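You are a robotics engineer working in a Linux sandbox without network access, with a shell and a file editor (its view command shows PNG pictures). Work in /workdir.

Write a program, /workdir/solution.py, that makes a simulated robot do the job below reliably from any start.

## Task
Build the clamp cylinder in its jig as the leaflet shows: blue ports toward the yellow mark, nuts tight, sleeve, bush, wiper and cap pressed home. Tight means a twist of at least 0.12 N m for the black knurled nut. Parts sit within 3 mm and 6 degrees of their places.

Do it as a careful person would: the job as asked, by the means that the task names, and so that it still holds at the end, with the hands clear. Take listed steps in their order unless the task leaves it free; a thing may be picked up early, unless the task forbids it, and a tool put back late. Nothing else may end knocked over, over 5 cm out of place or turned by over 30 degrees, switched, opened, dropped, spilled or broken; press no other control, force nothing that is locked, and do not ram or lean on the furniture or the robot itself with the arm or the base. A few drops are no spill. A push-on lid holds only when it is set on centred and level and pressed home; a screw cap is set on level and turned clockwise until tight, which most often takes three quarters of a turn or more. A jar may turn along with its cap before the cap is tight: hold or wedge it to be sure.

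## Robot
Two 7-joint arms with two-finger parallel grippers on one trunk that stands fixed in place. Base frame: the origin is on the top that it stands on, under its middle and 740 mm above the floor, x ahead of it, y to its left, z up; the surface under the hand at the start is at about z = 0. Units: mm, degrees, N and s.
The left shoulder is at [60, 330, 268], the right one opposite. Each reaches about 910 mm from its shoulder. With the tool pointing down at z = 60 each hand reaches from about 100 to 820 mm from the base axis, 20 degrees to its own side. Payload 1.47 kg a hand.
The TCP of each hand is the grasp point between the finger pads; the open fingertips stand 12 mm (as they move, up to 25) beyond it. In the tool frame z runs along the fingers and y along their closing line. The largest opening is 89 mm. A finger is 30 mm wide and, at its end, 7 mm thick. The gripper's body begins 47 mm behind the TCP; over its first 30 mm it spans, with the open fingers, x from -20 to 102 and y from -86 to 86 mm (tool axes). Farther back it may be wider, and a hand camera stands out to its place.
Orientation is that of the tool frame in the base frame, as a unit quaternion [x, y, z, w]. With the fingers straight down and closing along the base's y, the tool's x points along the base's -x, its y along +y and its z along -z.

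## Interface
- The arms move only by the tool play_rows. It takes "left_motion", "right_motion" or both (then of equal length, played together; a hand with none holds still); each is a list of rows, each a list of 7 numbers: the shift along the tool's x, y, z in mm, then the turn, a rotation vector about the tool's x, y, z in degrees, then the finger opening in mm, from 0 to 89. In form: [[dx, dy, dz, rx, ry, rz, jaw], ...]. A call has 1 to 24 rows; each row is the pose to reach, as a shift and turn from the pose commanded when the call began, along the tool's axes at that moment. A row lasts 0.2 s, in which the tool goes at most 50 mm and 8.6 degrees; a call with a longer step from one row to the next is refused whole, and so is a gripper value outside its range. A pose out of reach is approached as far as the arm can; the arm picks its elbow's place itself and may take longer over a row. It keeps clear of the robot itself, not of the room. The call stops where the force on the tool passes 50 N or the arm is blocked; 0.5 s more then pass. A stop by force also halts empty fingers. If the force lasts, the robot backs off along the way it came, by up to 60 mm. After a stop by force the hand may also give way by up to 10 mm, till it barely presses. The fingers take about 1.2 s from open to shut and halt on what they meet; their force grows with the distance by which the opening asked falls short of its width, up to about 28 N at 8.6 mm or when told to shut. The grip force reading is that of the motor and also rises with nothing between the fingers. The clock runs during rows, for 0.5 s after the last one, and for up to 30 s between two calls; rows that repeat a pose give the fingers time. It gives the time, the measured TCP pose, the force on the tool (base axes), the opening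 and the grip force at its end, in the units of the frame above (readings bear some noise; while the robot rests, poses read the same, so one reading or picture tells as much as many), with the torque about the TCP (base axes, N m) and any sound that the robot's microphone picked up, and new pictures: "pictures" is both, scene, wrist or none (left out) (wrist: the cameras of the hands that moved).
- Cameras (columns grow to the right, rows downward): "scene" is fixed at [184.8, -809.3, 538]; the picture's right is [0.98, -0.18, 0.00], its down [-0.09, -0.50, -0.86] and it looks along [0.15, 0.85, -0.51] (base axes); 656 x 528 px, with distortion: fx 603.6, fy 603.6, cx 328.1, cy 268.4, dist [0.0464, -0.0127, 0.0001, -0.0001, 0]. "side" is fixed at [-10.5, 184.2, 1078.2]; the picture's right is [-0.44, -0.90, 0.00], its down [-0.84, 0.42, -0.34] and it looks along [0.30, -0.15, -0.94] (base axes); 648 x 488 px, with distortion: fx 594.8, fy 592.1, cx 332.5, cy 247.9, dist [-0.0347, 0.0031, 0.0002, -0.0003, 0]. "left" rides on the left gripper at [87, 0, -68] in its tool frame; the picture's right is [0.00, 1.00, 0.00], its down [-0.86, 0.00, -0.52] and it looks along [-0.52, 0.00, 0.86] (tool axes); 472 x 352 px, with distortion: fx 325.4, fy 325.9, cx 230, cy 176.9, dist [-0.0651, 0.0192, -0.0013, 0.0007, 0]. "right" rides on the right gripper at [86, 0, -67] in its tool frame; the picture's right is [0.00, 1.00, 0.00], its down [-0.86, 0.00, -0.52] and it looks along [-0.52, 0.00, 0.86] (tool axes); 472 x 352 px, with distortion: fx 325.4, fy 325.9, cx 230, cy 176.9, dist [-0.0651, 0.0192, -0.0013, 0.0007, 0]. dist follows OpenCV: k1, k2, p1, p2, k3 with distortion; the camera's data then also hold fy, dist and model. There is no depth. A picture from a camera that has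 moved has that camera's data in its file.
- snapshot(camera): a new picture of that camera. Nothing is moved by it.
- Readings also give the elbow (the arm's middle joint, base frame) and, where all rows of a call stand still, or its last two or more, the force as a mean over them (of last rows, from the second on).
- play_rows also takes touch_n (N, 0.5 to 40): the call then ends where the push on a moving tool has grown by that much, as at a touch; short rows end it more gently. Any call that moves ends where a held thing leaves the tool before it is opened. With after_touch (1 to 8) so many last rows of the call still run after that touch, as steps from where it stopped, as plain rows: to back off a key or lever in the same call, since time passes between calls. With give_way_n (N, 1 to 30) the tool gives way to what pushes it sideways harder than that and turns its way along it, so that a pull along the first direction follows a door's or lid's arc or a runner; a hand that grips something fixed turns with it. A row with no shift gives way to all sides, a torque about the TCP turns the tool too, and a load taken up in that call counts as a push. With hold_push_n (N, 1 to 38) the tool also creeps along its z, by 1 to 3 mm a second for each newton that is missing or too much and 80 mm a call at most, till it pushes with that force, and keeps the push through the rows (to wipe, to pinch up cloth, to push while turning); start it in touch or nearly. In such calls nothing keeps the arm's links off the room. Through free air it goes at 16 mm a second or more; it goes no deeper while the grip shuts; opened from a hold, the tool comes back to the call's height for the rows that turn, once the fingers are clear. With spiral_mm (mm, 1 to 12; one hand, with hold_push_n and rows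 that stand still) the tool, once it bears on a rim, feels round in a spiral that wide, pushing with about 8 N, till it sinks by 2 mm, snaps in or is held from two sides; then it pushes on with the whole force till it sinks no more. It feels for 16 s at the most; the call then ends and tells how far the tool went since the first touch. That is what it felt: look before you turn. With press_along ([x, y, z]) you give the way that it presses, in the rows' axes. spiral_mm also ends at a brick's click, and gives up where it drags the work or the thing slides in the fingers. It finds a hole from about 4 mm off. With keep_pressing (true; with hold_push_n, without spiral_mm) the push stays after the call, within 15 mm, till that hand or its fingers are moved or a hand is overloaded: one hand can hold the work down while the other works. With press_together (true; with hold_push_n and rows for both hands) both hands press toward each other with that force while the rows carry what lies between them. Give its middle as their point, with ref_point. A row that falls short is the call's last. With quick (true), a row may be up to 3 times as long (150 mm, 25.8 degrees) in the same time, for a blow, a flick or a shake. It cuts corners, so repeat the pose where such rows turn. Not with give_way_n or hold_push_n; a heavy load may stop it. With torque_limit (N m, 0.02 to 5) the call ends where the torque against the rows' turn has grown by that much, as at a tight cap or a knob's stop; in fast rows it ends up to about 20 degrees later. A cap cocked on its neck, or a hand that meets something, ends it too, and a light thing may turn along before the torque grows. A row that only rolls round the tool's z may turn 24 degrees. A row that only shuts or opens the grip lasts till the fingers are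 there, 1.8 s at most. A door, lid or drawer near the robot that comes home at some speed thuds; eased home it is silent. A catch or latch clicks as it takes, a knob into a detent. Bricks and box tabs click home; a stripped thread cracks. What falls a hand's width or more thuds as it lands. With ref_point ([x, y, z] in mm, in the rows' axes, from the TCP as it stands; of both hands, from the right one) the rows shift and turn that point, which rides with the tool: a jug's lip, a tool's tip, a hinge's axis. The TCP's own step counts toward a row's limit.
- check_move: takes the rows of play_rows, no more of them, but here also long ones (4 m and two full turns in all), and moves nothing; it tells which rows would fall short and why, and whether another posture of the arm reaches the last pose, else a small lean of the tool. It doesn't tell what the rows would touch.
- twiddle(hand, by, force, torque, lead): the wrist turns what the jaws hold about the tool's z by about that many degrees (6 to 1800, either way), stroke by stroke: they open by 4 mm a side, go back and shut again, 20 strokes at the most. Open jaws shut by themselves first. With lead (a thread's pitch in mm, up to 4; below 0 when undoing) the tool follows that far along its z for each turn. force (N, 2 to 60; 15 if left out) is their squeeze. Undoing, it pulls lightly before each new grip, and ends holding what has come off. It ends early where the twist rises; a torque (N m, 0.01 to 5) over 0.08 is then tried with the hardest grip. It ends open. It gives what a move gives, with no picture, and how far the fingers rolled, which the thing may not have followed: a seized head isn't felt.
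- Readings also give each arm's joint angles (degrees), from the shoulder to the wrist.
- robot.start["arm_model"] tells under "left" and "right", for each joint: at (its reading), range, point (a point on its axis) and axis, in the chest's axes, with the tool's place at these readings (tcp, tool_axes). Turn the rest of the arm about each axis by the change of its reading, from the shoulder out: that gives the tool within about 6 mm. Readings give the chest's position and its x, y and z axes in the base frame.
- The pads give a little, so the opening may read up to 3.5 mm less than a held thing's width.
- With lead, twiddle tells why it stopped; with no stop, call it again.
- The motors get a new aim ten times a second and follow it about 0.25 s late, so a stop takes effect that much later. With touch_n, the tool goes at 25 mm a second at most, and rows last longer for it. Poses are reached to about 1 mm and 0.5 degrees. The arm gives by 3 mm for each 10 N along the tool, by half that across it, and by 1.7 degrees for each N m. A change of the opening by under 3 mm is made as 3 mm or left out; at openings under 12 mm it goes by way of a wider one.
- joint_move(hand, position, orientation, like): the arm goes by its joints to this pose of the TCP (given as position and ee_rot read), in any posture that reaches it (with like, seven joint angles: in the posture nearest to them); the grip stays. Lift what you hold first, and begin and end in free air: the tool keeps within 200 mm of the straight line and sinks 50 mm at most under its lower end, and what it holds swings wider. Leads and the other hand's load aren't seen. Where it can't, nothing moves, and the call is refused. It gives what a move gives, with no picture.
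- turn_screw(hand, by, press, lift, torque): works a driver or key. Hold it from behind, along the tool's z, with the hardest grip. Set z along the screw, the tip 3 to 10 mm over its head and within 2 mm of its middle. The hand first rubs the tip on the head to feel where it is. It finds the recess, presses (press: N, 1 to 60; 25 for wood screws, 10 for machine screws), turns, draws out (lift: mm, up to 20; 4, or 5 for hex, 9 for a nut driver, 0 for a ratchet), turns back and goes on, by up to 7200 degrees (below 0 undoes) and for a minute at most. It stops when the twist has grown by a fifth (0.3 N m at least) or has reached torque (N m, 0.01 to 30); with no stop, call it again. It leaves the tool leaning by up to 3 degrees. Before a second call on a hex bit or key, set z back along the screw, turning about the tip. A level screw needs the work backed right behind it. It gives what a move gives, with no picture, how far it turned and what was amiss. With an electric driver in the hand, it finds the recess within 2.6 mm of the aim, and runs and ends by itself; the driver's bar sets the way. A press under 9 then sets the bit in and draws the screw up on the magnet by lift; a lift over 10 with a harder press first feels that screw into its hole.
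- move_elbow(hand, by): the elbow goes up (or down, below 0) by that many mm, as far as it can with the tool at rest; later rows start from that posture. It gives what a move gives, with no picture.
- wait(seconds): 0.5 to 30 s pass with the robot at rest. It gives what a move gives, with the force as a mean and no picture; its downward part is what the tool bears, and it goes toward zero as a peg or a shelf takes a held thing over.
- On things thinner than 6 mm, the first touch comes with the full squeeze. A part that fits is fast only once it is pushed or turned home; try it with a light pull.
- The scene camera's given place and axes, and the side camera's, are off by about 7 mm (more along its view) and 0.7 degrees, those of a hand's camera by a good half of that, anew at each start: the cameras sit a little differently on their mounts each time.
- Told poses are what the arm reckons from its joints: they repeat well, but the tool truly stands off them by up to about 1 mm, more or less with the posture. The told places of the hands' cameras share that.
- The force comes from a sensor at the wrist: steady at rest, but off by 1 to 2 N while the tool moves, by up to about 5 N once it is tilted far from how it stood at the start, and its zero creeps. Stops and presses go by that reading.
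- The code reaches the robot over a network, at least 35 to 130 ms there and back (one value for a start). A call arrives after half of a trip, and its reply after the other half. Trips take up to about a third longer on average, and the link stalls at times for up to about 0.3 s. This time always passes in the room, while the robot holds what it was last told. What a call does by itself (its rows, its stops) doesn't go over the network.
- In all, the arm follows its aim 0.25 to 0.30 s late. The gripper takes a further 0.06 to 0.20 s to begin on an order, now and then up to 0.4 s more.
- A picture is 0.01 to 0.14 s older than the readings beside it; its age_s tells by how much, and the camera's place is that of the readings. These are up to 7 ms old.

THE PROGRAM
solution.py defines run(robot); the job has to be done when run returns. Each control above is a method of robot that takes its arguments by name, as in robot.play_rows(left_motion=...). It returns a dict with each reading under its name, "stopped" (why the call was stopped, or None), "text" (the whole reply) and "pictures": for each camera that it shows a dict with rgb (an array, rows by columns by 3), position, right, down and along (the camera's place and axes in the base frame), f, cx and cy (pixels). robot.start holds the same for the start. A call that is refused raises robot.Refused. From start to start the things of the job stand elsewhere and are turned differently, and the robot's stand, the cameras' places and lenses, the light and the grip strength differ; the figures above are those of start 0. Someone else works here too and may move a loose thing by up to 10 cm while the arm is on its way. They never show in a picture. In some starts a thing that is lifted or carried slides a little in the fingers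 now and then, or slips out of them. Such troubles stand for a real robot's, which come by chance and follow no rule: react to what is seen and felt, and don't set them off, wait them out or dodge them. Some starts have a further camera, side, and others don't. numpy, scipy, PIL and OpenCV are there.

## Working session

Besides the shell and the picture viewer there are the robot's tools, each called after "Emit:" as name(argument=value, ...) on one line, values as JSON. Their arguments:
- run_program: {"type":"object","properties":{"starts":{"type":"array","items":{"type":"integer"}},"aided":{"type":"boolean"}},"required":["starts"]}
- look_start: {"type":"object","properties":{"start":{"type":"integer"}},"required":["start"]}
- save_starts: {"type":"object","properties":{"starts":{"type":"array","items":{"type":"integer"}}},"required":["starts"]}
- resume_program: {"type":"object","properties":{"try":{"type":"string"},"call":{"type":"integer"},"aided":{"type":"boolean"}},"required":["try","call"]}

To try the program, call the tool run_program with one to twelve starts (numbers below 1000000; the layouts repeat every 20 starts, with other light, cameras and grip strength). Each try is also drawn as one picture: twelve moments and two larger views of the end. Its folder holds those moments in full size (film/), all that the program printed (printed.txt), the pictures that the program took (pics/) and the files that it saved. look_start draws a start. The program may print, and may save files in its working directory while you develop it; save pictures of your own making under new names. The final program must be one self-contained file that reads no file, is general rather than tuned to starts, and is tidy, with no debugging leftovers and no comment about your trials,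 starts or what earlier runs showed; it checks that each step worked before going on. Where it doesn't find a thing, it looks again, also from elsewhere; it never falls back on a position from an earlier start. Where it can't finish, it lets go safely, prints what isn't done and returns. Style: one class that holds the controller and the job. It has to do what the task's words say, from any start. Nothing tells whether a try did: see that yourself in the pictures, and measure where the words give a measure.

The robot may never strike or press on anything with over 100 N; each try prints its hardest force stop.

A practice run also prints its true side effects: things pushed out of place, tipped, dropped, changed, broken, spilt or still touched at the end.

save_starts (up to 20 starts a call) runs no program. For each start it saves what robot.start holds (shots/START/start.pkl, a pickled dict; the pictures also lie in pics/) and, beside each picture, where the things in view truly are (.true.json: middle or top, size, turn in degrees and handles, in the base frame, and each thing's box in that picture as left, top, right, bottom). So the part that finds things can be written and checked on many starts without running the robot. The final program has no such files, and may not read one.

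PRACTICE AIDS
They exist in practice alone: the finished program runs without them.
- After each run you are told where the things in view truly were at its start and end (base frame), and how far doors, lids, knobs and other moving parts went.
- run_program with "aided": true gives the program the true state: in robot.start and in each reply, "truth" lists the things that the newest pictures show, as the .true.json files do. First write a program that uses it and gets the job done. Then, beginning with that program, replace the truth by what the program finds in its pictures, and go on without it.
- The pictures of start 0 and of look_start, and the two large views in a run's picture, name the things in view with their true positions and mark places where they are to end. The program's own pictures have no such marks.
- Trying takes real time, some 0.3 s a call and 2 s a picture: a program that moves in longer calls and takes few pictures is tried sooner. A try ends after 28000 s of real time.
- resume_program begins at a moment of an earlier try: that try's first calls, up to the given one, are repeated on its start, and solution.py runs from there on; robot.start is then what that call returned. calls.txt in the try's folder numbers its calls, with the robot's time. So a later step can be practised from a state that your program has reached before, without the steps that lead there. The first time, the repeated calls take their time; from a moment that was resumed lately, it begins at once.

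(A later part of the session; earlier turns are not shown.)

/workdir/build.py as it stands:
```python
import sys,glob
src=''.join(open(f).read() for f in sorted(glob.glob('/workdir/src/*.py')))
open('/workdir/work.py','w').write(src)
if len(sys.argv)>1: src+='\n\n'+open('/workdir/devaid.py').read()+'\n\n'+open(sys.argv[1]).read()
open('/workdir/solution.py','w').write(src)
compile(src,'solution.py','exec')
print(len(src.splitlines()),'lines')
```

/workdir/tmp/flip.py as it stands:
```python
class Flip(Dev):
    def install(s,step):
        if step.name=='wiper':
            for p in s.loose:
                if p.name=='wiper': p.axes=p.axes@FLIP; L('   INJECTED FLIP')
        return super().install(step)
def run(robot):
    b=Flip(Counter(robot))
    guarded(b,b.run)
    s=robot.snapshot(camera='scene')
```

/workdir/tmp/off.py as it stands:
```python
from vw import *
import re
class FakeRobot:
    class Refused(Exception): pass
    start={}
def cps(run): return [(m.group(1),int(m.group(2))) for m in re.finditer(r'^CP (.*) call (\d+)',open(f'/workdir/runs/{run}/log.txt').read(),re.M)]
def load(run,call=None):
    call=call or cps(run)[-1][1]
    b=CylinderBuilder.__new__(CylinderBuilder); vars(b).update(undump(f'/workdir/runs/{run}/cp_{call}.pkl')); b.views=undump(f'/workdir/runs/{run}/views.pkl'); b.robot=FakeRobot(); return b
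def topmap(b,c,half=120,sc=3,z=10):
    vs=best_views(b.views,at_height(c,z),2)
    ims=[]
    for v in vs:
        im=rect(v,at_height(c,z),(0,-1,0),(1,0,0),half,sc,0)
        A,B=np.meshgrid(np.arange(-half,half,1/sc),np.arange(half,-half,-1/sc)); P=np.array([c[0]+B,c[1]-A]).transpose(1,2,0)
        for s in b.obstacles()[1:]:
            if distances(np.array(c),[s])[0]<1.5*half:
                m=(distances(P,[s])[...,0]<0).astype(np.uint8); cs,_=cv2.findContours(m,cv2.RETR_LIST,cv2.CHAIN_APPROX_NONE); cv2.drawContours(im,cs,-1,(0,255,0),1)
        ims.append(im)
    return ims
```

```bash
cd /workdir && cat src/45_parts.py
```

```text
# ---------------------------------------------------------------- what the things look like
#
# A kind of thing has its origin in its middle and its z along its axis, upward as it is built in.
#   solids:   upright prisms (x, y, half width, rounding, low, high) that hold it
#   outlines: (convex corners, contrast) that it shows upright (1), lying (0) and upside down (-1)
#   patterns: (colour, height, area, weight) layers that it shows from above, for each way to lie
#   side:     the height of its middle while it lies, and how far its top then dips

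def annulus(inner, outer):
    return lambda x, y: (np.hypot(x, y) >= inner) & (np.hypot(x, y) <= outer)


def border(half_x, half_y, inner, outer, x0=0.0):
    """The band between two distances from a rectangle's edge; negative ones lie inside it."""
    def area(x, y):
        out = np.maximum(np.abs(x - x0) - half_x, np.abs(y) - half_y)
        return (out >= inner) & (out <= outer)
    return area


def at_tie_rods(x, y):
    return np.hypot(np.abs(x) - 22, np.abs(y) - 22) < 3


def square(z, half=29.0, chamfer=3.0):
    return np.vstack([box((-half, half), (chamfer - half, half - chamfer), [z]),
                      box((chamfer - half, half - chamfer), (-half, half), [z])])


def make_kind(height, solids, outlines, patterns, count=1, period=0, side=None, is_ring=False):
    radius = max(half + rounding for _, _, half, rounding, _, _ in solids)
    outlines = {lie: [(corners - UP * height / 2, contrast) for corners, contrast in shapes]
                for lie, shapes in outlines.items()}
    return Record(height=height, radius=radius, solids=solids, outlines=outlines, patterns=patterns,
                  count=count, period=period, side=side or (radius, 0), is_ring=is_ring)


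def ring_kind(colour, contrast, radius, bore, profile, count=1):
    height = profile[-1][1]
    pattern = [(colour, height + 6, annulus(bore + 0.5, radius - 0.5), 1),
               (colour, height + 6, annulus(radius + 3, radius + 7), -1),
               (colour, height + 6, annulus(0, max(bore - 3, 2)), -0.4)]
    on_edge = [(colour, radius, border(height / 2, radius, -99, -0.5), 1),
               (colour, radius, border(height / 2, radius, 8, 14), -1)]
    body = [(turned(*profile), contrast)]
    return make_kind(height, [(0, 0, 0, radius, 0, height)], {1: body, 0: body},
                     {"upright": pattern, "fallen": on_edge}, count, is_ring=True)


def plug_kind(colour, contrast, profile, bore, count=1, stands_on_head=False):
    radius, height = max(r for r, _ in profile), profile[-1][1]
    pattern = [(colour, 0.7 * height, annulus(bore, radius), 1),
               (colour, 0.7 * height, annulus(radius + 6, radius + 10), -1)]
    body = [(turned(*profile), contrast)]
    outlines = {1: body + [(circle(bore, height), DARKER)] * bool(bore), 0: body}
    if stands_on_head:
        outlines[-1] = body + [(circle(bore, 0), DARKER)]
    return make_kind(height, [(0, 0, 0, radius, 0, height)], outlines, {"either": pattern}, count)


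def slab_pattern(z, half_x, half_y, x0=0.0):
    return [("grey", z, border(half_x, half_y, -99, -1, x0), 0.9), ("grey", z, border(half_x, half_y, 8, 16, x0), -0.8)]


TIE_RODS = np.array([[22.0, 22, 0], [-22, -22, 0], [22, -22, 0], [-22, 22, 0]])
PARTS = {
    "end cover": make_kind(
        117, [(0, 0, 26, 3, 0, 20), (0, 0, 0, 20, 20, 29)] + [(x, y, 0, 3, 20, 117) for x, y, _ in TIE_RODS],
        {1: [(square(20), GREYER), (circle(20, 28), None), (circle(8.7, 28), DARKER)]
         + [(circle(2.2, 117, 12) + at, GREYER) for at in TIE_RODS],
         0: [(np.vstack([square(0), square(20)]), contrast) for contrast in (GREYER, PALER)]
         + [(cylinder(2.7, 26, 117, 8) + at, contrast) for at in TIE_RODS for contrast in (PALER, None)]},
        {"upright": [("grey", 20, border(29, 29, -8, -2), 0.5), ("grey", 28, annulus(10, 19), 0.5),
                     ("grey", 20, border(29, 29, 4, 10), -0.8), ("shadow", 27, at_tie_rods, -0.5)],
         "fallen": slab_pattern(45, 10, 29, -48)
         + [("grey", 49, lambda x, y: border(40, 1.5, -9, 0, 15)(x, abs(y) - 22), 0.4)]},
        period=90, side=(27, 2.5)),
    "rod cover": make_kind(
        27, [(0, 0, 26, 3, 0, 27)],
        {1: [(square(27), GREYER), (circle(9.2, 27), DARKER)] + [(circle(3.7, 27, 16) + at, DARKER) for at in TIE_RODS],
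         0: [(np.vstack([square(9), square(27)]), GREYER)],
         -1: [(square(9), GREYER), (circle(6.7, 0), DARKER)] + [(circle(3.7, 9, 16) + at, DARKER) for at in TIE_RODS]},
        {"upright": [("grey", 27, border(29, 29, -16, -2), 0.8), ("grey", 27, border(29, 29, 4, 10), -0.8),
                     ("shadow", 27, at_tie_rods, 0.4)],
         "fallen": slab_pattern(45, 9, 29, 4.5)}, period=90),
    "barrel": make_kind(
        56, [(0, 0, 0, 23.5, 0, 56)],
        {1: [(circle(23.5, 56), GREYER), (circle(20.8, 56), DARKER)], 0: [(cylinder(23.5, 0, 56), GREYER)]},
        {"upright": [("grey", 56, annulus(20.5, 23.5), 1.2), ("grey", 56, annulus(27, 31), -0.6),
                     ("grey", 56, annulus(0, 17), -0.6)],
         "fallen": slab_pattern(30, 28, 22)}),
    "blue seal": ring_kind("blue", (-0.7, 0, 0.7), 19.5, 10.5, [(19, 0), (19.4, 3), (19, 6)]),
    "white ring": ring_kind("white", (0, 0.3, 0.7), 19.5, 10.5, [(19.4, 6)]),
    "gasket": ring_kind("dark", DARKER, 26, 20.5, [(25.8, 0), (26, 2), (25.8, 4)], count=2),
    "piston plate": ring_kind("dark", DARKER, 19, 6.5, [(18.6, 0), (18.6, 6)]),
    "wiper": ring_kind("green", (-0.6, 1, -0.4), 11.5, 6, [(9, 0), (11.4, 4.5), (11.4, 6.5), (10, 8)]),
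    "piston rod": make_kind(
        127, [(0, 0, 0, 19.5, 12, 17), (0, 0, 0, 10, 0, 29), (0, 0, 0, 6, 29, 127)],
        {1: [(cylinder(18.8, 12, 17), GREYER), (circle(4.2, 127), GREYER)],
         0: [(cylinder(19, 12, 17), PALER), (cylinder(5, 116, 127), PALER), (cylinder(6, 30, 114), PALER),
             (cylinder(8, 0, 8), PALER)]},
        {"upright": [("grey", 17, annulus(12, 18.5), 0.7), ("grey", 127, annulus(0, 4), 0.5),
                     ("grey", 17, annulus(23, 28), -0.7), ("grey", 127, annulus(11, 16), -0.3)],
         "lying": [("grey", 17, border(50, 3, -9, 0, 10), 0.8), ("grey", 17, border(3, 14, -9, 0, -47), 0.4),
                   ("grey", 17, border(56, 6, 4, 10, 7), -0.8)]}, side=(13, 7)),
    "bush": plug_kind("bronze", (0.8, -0.8, -0.2), [(9, 0), (13, 12), (13, 23)], 6.5, stands_on_head=True),
    "cap": plug_kind("red", (0.5, -1, 0.3), [(7.8, 0), (7.8, 17), (6.8, 18)], 0),
    "sleeve": plug_kind("brass", (0.1, 0.2, -1), [(9.7, 0), (10.1, 1), (10.1, 13), (9.7, 14)], 6.8),
    "nut": plug_kind("dark", DARKER, [(7.2, 0), (7.8, 0.7), (7.8, 19.3), (7.2, 20)], 0, count=4),
}

EITHER_END = ("nut", "sleeve", "barrel")  # both ends look alike
TAKEN_FOR = {"piston plate": "gasket", "wiper": "sleeve"}  # what a ring can be mistaken for

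# What tells a part in the cylinder: the least match of its outline, and its colour along an arc
# that faces the camera (radius, height over its middle, half angle), with the least share of it.
SIGNS = {
    "gasket": (0.25, "dark", 23.3, 2, 180, 0.28),
    "piston rod": (0.1,),
    "blue seal": (0.4, "blue", 15.5, 3, 180, 0.15),
    "white ring": (0.4, "white", 15.5, 3, 180, 0.4),
    "piston plate": (0.3, "dark", 18.7, 1.5, 24, 0.65),
    "sleeve": (0.18, "brass", 8.5, 7, 180, 0.15),
    "bush": (0.18, "bronze", 12.7, 6, 24, 0.5),
    "wiper": (0.22, "green", 9, 4, 180, 0.15),
    "cap": (0.45,),
}

# The trays: half sizes, the socket (x, y, radius), and the bars and pegs (x, y, half x, half y, top).
BAR_TOP = 26.0
TRAYS = (((85, 135), (42.5, 95, 8.5),
          [(x, y, 6, half, BAR_TOP) for x, y, half in
           ((-42.5, 95, 22), (-42.5, 5, 28), (42.5, 5, 28), (-42.5, -87, 22), (42.5, -87, 22))]),
         ((105, 65), (-25, 30, 10),
          [(25, 30, 6, 15, BAR_TOP)] + [(x, -30, 2.5, 2.5, 30) for x in (-75, -25, 25, 75)]))
LEAFLET = np.vstack([box((-6, 150), (-228, 228), [0]), box((115, 150), (-228, 228), [280])])


# ---------------------------------------------------------------- solids

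def prism(middle, yaw, half_x, half_y, rounding, low, high):
    """An upright solid over a rounded rectangle, as a row of numbers."""
    return [middle[0], middle[1], yaw, half_x, half_y, rounding, low, high]


def loose_part(name, position, axes):
    """A part outside the cylinder. `views` gathers the pictures of one that may rest in any way."""
    return Record(name=name, position=position, axes=axes, either_end=name in EITHER_END, oriented=False,
                  at_start=False, views=[], failures=[])


def lie_of(axes):
    """1 for a part that stands upright, -1 for one upside down, 0 for one that lies."""
    return int(np.sign(axes[2, 2])) if abs(axes[2, 2]) > 0.8 else 0


def is_askew(part):
    """Whether a ring leans on something."""
    return PARTS[part.name].is_ring and abs(part.axes[2, 2]) < 0.99


def solids_of(part):
    """The prisms that hold a part as it lies."""
    kind, found = PARTS[part.name], []
    for x, y, half, rounding, low, high in kind.solids:
        ends = part.position + (np.array([[x, y, low], [x, y, high]]) - UP * kind.height / 2) @ part.axes.T
        rise = (half + rounding) * np.linalg.norm(part.axes[:2, 2])
        heights = ends[:, 2].min() - rise, ends[:, 2].max() + rise
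        if lie_of(part.axes) or kind.is_ring:
            found.append(prism(ends.mean(0), bearing(part.axes[:, 0]), half, half, rounding, *heights))
        else:
            found.append(prism(ends.mean(0), bearing(part.axes[:, 2]), apart(*ends) / 2, half + rounding, 0, *heights))
    return found


def distances(points, solids):
    """How far each point lies outside each prism as seen from above; negative within."""
    x, y, yaw, half_x, half_y, rounding = np.array(solids, np.float32).reshape(-1, 8).T[:6]
    cos, sin = np.cos(np.radians(yaw)), np.sin(np.radians(yaw))
    dx, dy = points[..., :1].astype(np.float32) - x, points[..., 1:2].astype(np.float32) - y
    out_x, out_y = np.abs(dx * cos + dy * sin) - half_x, np.abs(dy * cos - dx * sin) - half_y
    return (np.hypot(np.maximum(out_x, 0), np.maximum(out_y, 0)) + np.minimum(np.maximum(out_x, out_y), 0)
            - rounding)


def ground_under(points, floors):
    return np.max((distances(points, floors) < 0) * np.array(floors)[:, 7], axis=-1)


def hide(views, corners):
    """Marks what a convex body covers in the views as of no further use."""
    for view in views:
        if np.any((corners - view.origin) @ view.axes[2] > 20):
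            cv2.fillConvexPoly(view.blocked, cv2.convexHull(project(view, corners).round().astype(np.int32)), 255)


def hide_solids(views, solids, margin=2.0):
    for x, y, yaw, half_x, half_y, rounding, low, high in solids:
        corners = box((-half_x, half_x), (-half_y, half_y), (low, high)) @ turn_z(yaw).T + [x, y, 0]
        hide(views, (corners[:, None] + circle(rounding + margin, 0, 16)).reshape(-1, 3))


def copies(views):
    """The same views, with masks of their own."""
    return [Record(**{**vars(view), "blocked": view.blocked.copy()}) for view in views]


# ---------------------------------------------------------------- finding things

class Plan:
    """Several views laid over one another, as seen from above at some height over the ground."""

    def __init__(self, views, low, high, cell, floors=None):
        self.views, self.cell = views, cell
        self.size = 4 * np.ceil((np.array(high) - low) / (4 * cell)).astype(int)
        self.points = box(*(start + cell * np.arange(n) for start, n in zip(low, self.size)), [0])
        self.points = self.points.reshape(*self.size, 3)
        self.shades, self.layers = {}, {}
        if floors:
            self.points[..., 2] = ground_under(self.points, floors)

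    def layer(self, colour, z):
        """How much of a colour each cell shows at that height; 0 where no view covers it."""
        if (colour, z) not in self.layers:
            coarse = cv2.resize(self.points, None, fx=0.25, fy=0.25) + UP * z
            total = np.zeros((*self.size, 2), np.float32)
            for k, view in enumerate(self.views):
                pixels = project(view, coarse)
                rows, columns = np.nonzero(in_picture(view, pixels, 0))
                if len(rows) == 0:
                    continue
                if (colour, k) not in self.shades:
                    self.shades[colour, k] = likeness(cv2.GaussianBlur(view.image, (3, 3), 0.6), colour)
                cells = np.s_[rows.min():rows.max() + 1, columns.min():columns.max() + 1]
                weight = (unit(view.origin - coarse[cells])[..., 2] ** 3 * 300 / (view.origin[2] - z)) ** 2
                pixels, weight = (cv2.resize(a.astype(np.float32), None, fx=4, fy=4) for a in (pixels[cells], weight))
                free = (view.blocked == 0).astype(np.float32)
                seen = cv2.remap(cv2.merge([self.shades[colour, k] * free, free]), pixels, None, cv2.INTER_LINEAR)
                total[tuple(slice(4 * c.start, 4 * c.stop) for c in cells)] += seen * weight[..., None]
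            self.layers[colour, z] = total[..., 0] / np.maximum(total[..., 1], 1e-3)
        return self.layers[colour, z]

    def scores(self, pattern, yaw, reach):
        """How well a pattern, which spreads that far, fits at each cell."""
        steps = self.cell * np.arange(-math.ceil(reach / self.cell), math.ceil(reach / self.cell) + 1)
        fine = (steps[:, None] + self.cell * np.array([-0.25, 0.25])).ravel()
        along = heading(yaw)
        x, y = along[0] * fine[:, None] + along[1] * fine, along[0] * fine - along[1] * fine[:, None]
        kernels = {}
        for colour, z, area, weight in pattern:
            kernel = area(x, y).reshape(len(steps), 2, len(steps), 2).mean((1, 3), np.float32)
            kernels[colour, z] = kernels.get((colour, z), 0) + kernel * weight / kernel.sum()
        return sum(cv2.filter2D(self.layer(*key), -1, kernel, borderType=cv2.BORDER_CONSTANT)
                   for key, kernel in kernels.items())

    def peaks(self, pattern, yaws, reach, count, least, earlier=None):
        """(score, point on the ground, yaw) of the places that fit a pattern best, less what an earlier plan scores."""
        best, best_yaw = np.zeros((2, *self.size), np.float32)
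        for yaw in yaws:
            scores = self.scores(pattern, yaw, reach)
            if earlier:
                scores -= np.maximum(cv2.dilate(earlier.scores(pattern, yaw, reach), np.ones((7, 7))), 0)
            best_yaw[scores > best] = yaw
            best = np.maximum(best, scores)
        found = []
        while len(found) < count and best.max() > least:
            row, column = np.unravel_index(best.argmax(), best.shape)
            found.append((best[row, column], self.points[row, column], float(best_yaw[row, column])))
            cv2.circle(best, (int(column), int(row)), round(0.6 * reach / self.cell), 0, -1)
        return found


def best_views(views, point, count=3):
    """The nearest views in which the point shows."""
    def shows(view):
        pixels = project(view, point + circle(8, 0, 6))
        return np.mean(in_picture(view, pixels, 6) & (sample(view.blocked, pixels) == 0)) > 0.6
    return sorted(filter(shows, views), key=lambda view: np.linalg.norm(view.origin - point))[:count]


def find_furniture(views, jig):
    """The fixed things: floors to lie on, solids to keep off, spots that look like parts, the leaflet."""
    plan = Plan(views, (-100, -900), (1000, 900), 7.0)
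    floors = [prism((0, 0), 0, 5000, 5000, 0, 0, 0),
              prism(jig.middle - 7.5 * heading(jig.yaw), jig.yaw, 67.5, 70, 0, 0, JIG_TOP)]
    screws = box((-45, 45), (-55, 55), [0]) @ turn_z(jig.yaw).T + jig.middle
    spots = [prism(screw, 0, 0, 0, 5.5, JIG_TOP, JIG_TOP + 6) for screw in screws]
    solids = spots + [prism(jig.middle + turn_z(jig.yaw + 90 * quarter) @ [34.8, side, 0], jig.yaw + 90 * quarter,
                            5.2, 6.6, 0, JIG_TOP, 22) for quarter in range(4) for side in (-18.1, 18.1)]
    for (half_x, half_y), (x, y, radius), stands in TRAYS:
        pattern = [("grey", TRAY_TOP, border(half_x, half_y, -22, -2), 1),
                   ("grey", TRAY_TOP, border(half_x, half_y, 4, 22), -1)]
        for _, middle, yaw in plan.peaks(pattern, range(0, 180, 5), math.hypot(half_x, half_y) + 30, 1, 0.65):
            edge = [(box((-half_x, half_x), (-half_y, half_y), [TRAY_TOP]), GREYER)]
            tray = fit(views, edge, middle, turn_z(yaw), (5, 5, 0, 0, 0, 3), (9, 4, 2))
            socket = [(circle(radius, TRAY_TOP) + [x, y, 0], DARKER)]
            axes = max((tray.axes, turn_z(180) @ tray.axes), key=lambda axes: fit(
                views, socket, tray.position, axes, (1, 1, 0, 0, 0, 0), (3,)).match)
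            floors.append(prism(tray.position, bearing(axes[:, 0]), half_x, half_y, 0, 0, TRAY_TOP))
            spots.append(prism(tray.position + axes @ [x, y, 0], 0, 0, 0, radius, TRAY_TOP, TRAY_TOP))
            solids += [prism(tray.position + axes @ [*stand[:2], 0], bearing(axes[:, 0]), *stand[2:4], 0,
                             TRAY_TOP, stand[4]) for stand in stands]
    pattern = [("wood", 0, border(8, 205, -99, 0, -14), 0.4), ("grey", 0, border(10, 205, -99, 0, 14), 0.6),
               ("wood", 0, border(10, 205, -99, 0, 14), -0.6),
               ("wood", 0, lambda x, y: (np.abs(x - 14) < 10) & (np.abs(np.abs(y) - 240) < 25), 0.2)]
    leaflets = []
    for _, foot, yaw in plan.peaks(pattern, jig.yaw + np.arange(-45, 46, 3), 270, 1, 0.6):
        leaflets.append(LEAFLET @ turn_z(yaw).T + foot)
        solids += [prism(foot + (front + 137) / 2 * heading(yaw), yaw, (137 - front) / 2, 216, 0, 0, 2 * front + 44)
                   for front in range(-6, 120, 15)]
    label = prism(jig.middle - 59.5 * heading(jig.yaw), jig.yaw, 11, 35, 0, JIG_TOP, JIG_TOP)
    return Record(floors=floors, solids=solids, spots=spots, leaflets=leaflets, label=label)


def lying(yaw, dip=0.0):
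    """The axes of a part that lies with its top toward yaw, that much below the level."""
    return turn_z(yaw) @ Rotation.from_euler("y", 90 + dip, degrees=True).as_matrix()


def outlines_of(name, lie):
    return PARTS[name].outlines.get(lie, PARTS[name].outlines[0])


def is_faint(name, lie):
    """Whether the part shows as thin, shiny rods, whose edges are hard to make out."""
    return lie == 0 and name in ("end cover", "piston rod")


def fit_part(views, name, position, axes, spread, reaches=(5, 3, 2)):
    lie = lie_of(axes)
    found = fit(views, outlines_of(name, lie), position, axes, spread, reaches,
                tolerance=1.7 if is_faint(name, lie) else 0.9)
    found.name = name
    return found


def ways_to_rest(name, way, yaw, ground, has_fallen):
    """(height of the middle, axes, freedom to turn, doubt) of the ways in which a part can rest on the ground."""
    kind, ways = PARTS[name], []
    if way in ("upright", "either") or kind.is_ring:
        levels = [ground] * has_fallen + [BAR_TOP] if kind.is_ring and ground == TRAY_TOP else [ground]
        ends = [np.eye(3)] + [FLIP] * (has_fallen and -1 in kind.outlines)
        ways += [(level + kind.height / 2, turn_z(yaw) @ end, (0, 0, 6 * bool(kind.period)), 0.03 * k)
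                 for k, level in enumerate(levels) for end in ends]
    if way == "either":
        ways += [(ground + kind.radius, lying(turn), (4, 4, 25), 0.05)
                 for turn in range(0, 360 if name == "bush" else 180, 45)]
    elif way != "upright":
        ways += [(ground + kind.side[0], lying(yaw, kind.side[1]), (3, 3, 5) if has_fallen else (1, 1, 5), 0)]
        if has_fallen and name != "piston rod" and not kind.is_ring:  # its top may be propped up on something
            rolls = (0, 30, 60) if name == "end cover" else (0,)
            ways += [(level + kind.side[0] + 11 * bool(roll) + prop * kind.height / 120,
                      lying(yaw, kind.side[1] - prop) @ turn_z(roll), (3, 3, 5), prop / 300)
                     for level in {0, ground} for prop in (8, 16, 24) for roll in rolls]
    if kind.is_ring and has_fallen:
        ways += [(ground + kind.height / 2 + kind.radius * math.sin(math.radians(tilt)), lying(turn, tilt - 90),
                  (8, 8, 0), 0.12) for tilt in (20, 45) for turn in range(0, 360, 60)]
    return ways


def shows_its_colour(view, ring):
    kind = PARTS[ring.name]
    pixels = project(view, ring.position + circle(kind.radius - 3, 0, 24) @ ring.axes.T)
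    pixels = pixels[in_picture(view, pixels) & (sample(view.blocked, pixels) == 0)]
    return len(pixels) < 6 or likeness(sample(view.image, pixels), kind.patterns["upright"][0][0]).mean() > 0.55


def settle(views, name, way, middle, yaw, floors, has_fallen):
    """The part that best explains the views, from the ways in which it can rest about that point."""
    views = best_views(views, middle)
    if not views:
        return None
    ray, fits = middle - views[0].origin, []
    for z, axes, turns, doubt in ways_to_rest(name, way, yaw, float(ground_under(middle, floors)), has_fallen):
        guess = middle + ray * (z - middle[2]) / ray[2] if has_fallen else at_height(middle, z)
        loose = len(views) > 1 or turns[0] == 8
        for height in (4, 0.5) if loose else (0.7,):
            found = fit_part(views, name, guess, axes, (3, 3, height, *turns), (8, 4, 2) if has_fallen else (5, 3, 2))
            if lowest_point(found) > ground_under(found.position + circle(PARTS[name].radius, 0, 8), floors).min() - 3:
                break
        found.doubt = doubt
        if PARTS[name].is_ring and abs(found.axes[2, 2]) < 0.75:  # seen edge on, any line would fit
            found.match *= all(shows_its_colour(view, found) for view in views)
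        fits.append(found)
    return max(fits, key=lambda found: found.match - found.doubt)


def lowest_point(part):
    return min(solid[6] for solid in solids_of(part))


def pattern_height(pattern):
    return max(pattern, key=lambda layer: layer[3])[1]


def find_parts(views, wanted, furniture, known, window=None, earlier_views=()):
    """Looks for so many parts of each name, leaving out what the known solids cover or the earlier views show.

    Within a window, given by two corners, they may have fallen and rest in any way.
    """
    views, earlier_views, has_fallen = copies(views), copies(earlier_views), window is not None
    hide_solids(views + earlier_views, furniture.spots + known)
    for leaflet in furniture.leaflets:
        hide(views + earlier_views, leaflet)
    plan, earlier = (some and Plan(some, *(window or BENCH), 2.0, furniture.floors) for some in (views, earlier_views))
    parts, missing = [], dict(wanted)
    # The holes of the other parts look like nuts, so the nuts come last.
    for names in ([name for name in wanted if name != "nut"], [name for name in wanted if name == "nut"]):
        candidates = []
        for name in filter(wanted.get, names):
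            kind = PARTS[name]
            for way, pattern in kind.patterns.items():
                if way == "fallen" and not has_fallen:
                    continue
                lies = way in ("lying", "fallen")
                yaws = range(0, 360 if lies else kind.period or 1, 6)
                reach = max(kind.height / 2 * lies, 1.4 * kind.radius) + 13
                least = 0.15 if has_fallen else 0.3
                for score, foot, yaw in plan.peaks(pattern, yaws, reach, wanted[name] + 5, least, earlier):
                    middle = foot + UP * (kind.side[0] if lies else pattern_height(pattern) if kind.is_ring
                                          else kind.height / 2)
                    found = settle(views, name, way, middle, yaw, furniture.floors, has_fallen)
                    if found:
                        on_label = name == "sleeve" and distances(foot, [furniture.label])[0] < 3
                        part = loose_part(name, found.position, found.axes)
                        part.match, part.quality = found.match, found.match + 0.5 * score - 0.27 * on_label
                        candidates.append(part)
        for part in sorted(candidates, key=lambda part: -part.quality):
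            taken = [solid for other in parts for solid in solids_of(other)]
            if part.quality > 0.7 and missing[part.name] and np.all(distances(part.position, taken) > 2):
                parts.append(part)
                missing[part.name] -= 1
                hide_solids(views, solids_of(part))
        plan.layers.clear()
    return parts


def laid_down(part, floors):
    """The pose in which a part rests on its ground, nearest to the one given."""
    kind, lie = PARTS[part.name], lie_of(part.axes)
    ground = float(ground_under(part.position, floors))
    if not lie:
        axis = lying(bearing(part.axes[:, 2]), kind.side[1])[:, 2]
        height = ground + kind.side[0]
    else:
        on_bar = kind.is_ring and part.position[2] - kind.height / 2 > (TRAY_TOP + BAR_TOP) / 2
        axis, height = lie * UP, (BAR_TOP if on_bar else ground) + kind.height / 2
    return at_height(part.position, height), Rotation.align_vectors(axis, part.axes[:, 2])[0].as_matrix() @ part.axes


def refit(views, part, floors):
    """A known part's pose from close views. One that lies flat keeps to its ground."""
    if is_askew(part):
        return fit_part(views, part.name, part.position, part.axes, (3, 3, 1, 2, 2, 2), (8, 4, 2))
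    position, axes = laid_down(part, floors)
    turns = (0, 0, 5 * bool(PARTS[part.name].period)) if lie_of(axes) else (3, 3, 10)
    if part.position[2] > position[2] + 4:
        axes = axes if lie_of(axes) else part.axes
        return fit_part(views, part.name, part.position, axes, (3, 3, 3, *turns), (8, 4, 2))
    return fit_part(views, part.name, position, axes, (3, 3, 0.7, *turns), (8, 4, 2))


def shows_in_place(view, part):
    """Whether a part that was fitted in the cylinder is really there, and not its neighbour of like outline."""
    least_match, *arc = SIGNS.get(part.name, (0.35,))
    if part.name == "gasket" and part.position[2] > 60:
        least_match = 0.48  # the barrel's bore is dark by itself
    if part.match < least_match:
        return False
    if part.name == "piston rod":
        shaft = [(cylinder(6, -32, 50), None), (cylinder(5, 53, 63), None)]
        return fit([view], shaft, part.position, part.axes, (1, 1, 0, 1, 1, 0), (4, 2)).match > 0.48
    if not arc:
        return True
    colour, radius, height, half_angle, least_share = arc
    azimuths = bearing((view.origin - part.position) @ part.axes) + np.linspace(-half_angle, half_angle, 24)
    points = part.position + np.array([radius * heading(azimuth) + UP * height for azimuth in azimuths]) @ part.axes.T
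    return likeness(sample(view.image, project(view, points)), colour).mean() > least_share


def marked_face(part, axes):
    """The middle and normal of the face with a cover's port, or with the cap's opening, given its axes."""
    kind = PARTS[part.name]
    if kind.period:
        height = 10 if part.name == "end cover" else 18
        return part.position + axes @ [kind.radius, 0, height - kind.height / 2], axes[:, 0]
    return part.position - axes[:, 2] * kind.height / 2, -axes[:, 2]


def shows_mark(views, part, axes):
    """Whether the part has its port or opening where these axes put it; None if no view shows that face."""
    middle, normal = marked_face(part, axes)
    if part.name == "cap":
        colours = face_colours(views, middle, normal, 2.5, 0.55)
        side = face_colours(views, part.position + UP * 6, UP, 4, 0.3) if abs(normal[2]) < 0.8 else colours
        if colours is None or side is None:
            return None
        return bool(np.median(colours[:, 0]) < min(85, 0.6 * np.median(side[:, 0]) if side is not colours else 85))
    colours = face_colours(views, middle, normal, 5, 0.25)
    if colours is None:
        return None
    red, blue, _ = tones(colours)
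    return bool(np.percentile(blue - red, 80) > -0.17)


def face_colours(views, middle, normal, radius, least):
    """The colours round a face's middle in the view that shows it largest, in pixels a mm, if one does."""
    across = unit(np.cross(normal, UP if abs(normal[2]) < 0.8 else heading(0)))
    steps = np.linspace(-radius, radius, 5)
    points = middle + box(steps, steps, [0]) @ np.array([across, np.cross(normal, across), normal])
    colours = None
    for view in views:
        pixels, ray = project(view, points), view.origin - middle
        size = view.focal[0] * (ray @ normal) / (ray @ ray)
        if size > least and np.all(in_picture(view, pixels) & (sample(view.blocked, pixels) == 0)):
            least, colours = size, sample(view.image, pixels)
    return colours
```

```bash
cd /workdir && python3 build.py tmp/flip.py && (cd tmp && nohup python3 t52.py true 059_start63 > t52c.txt 2>&1 &)
```

```text
2477 lines
```

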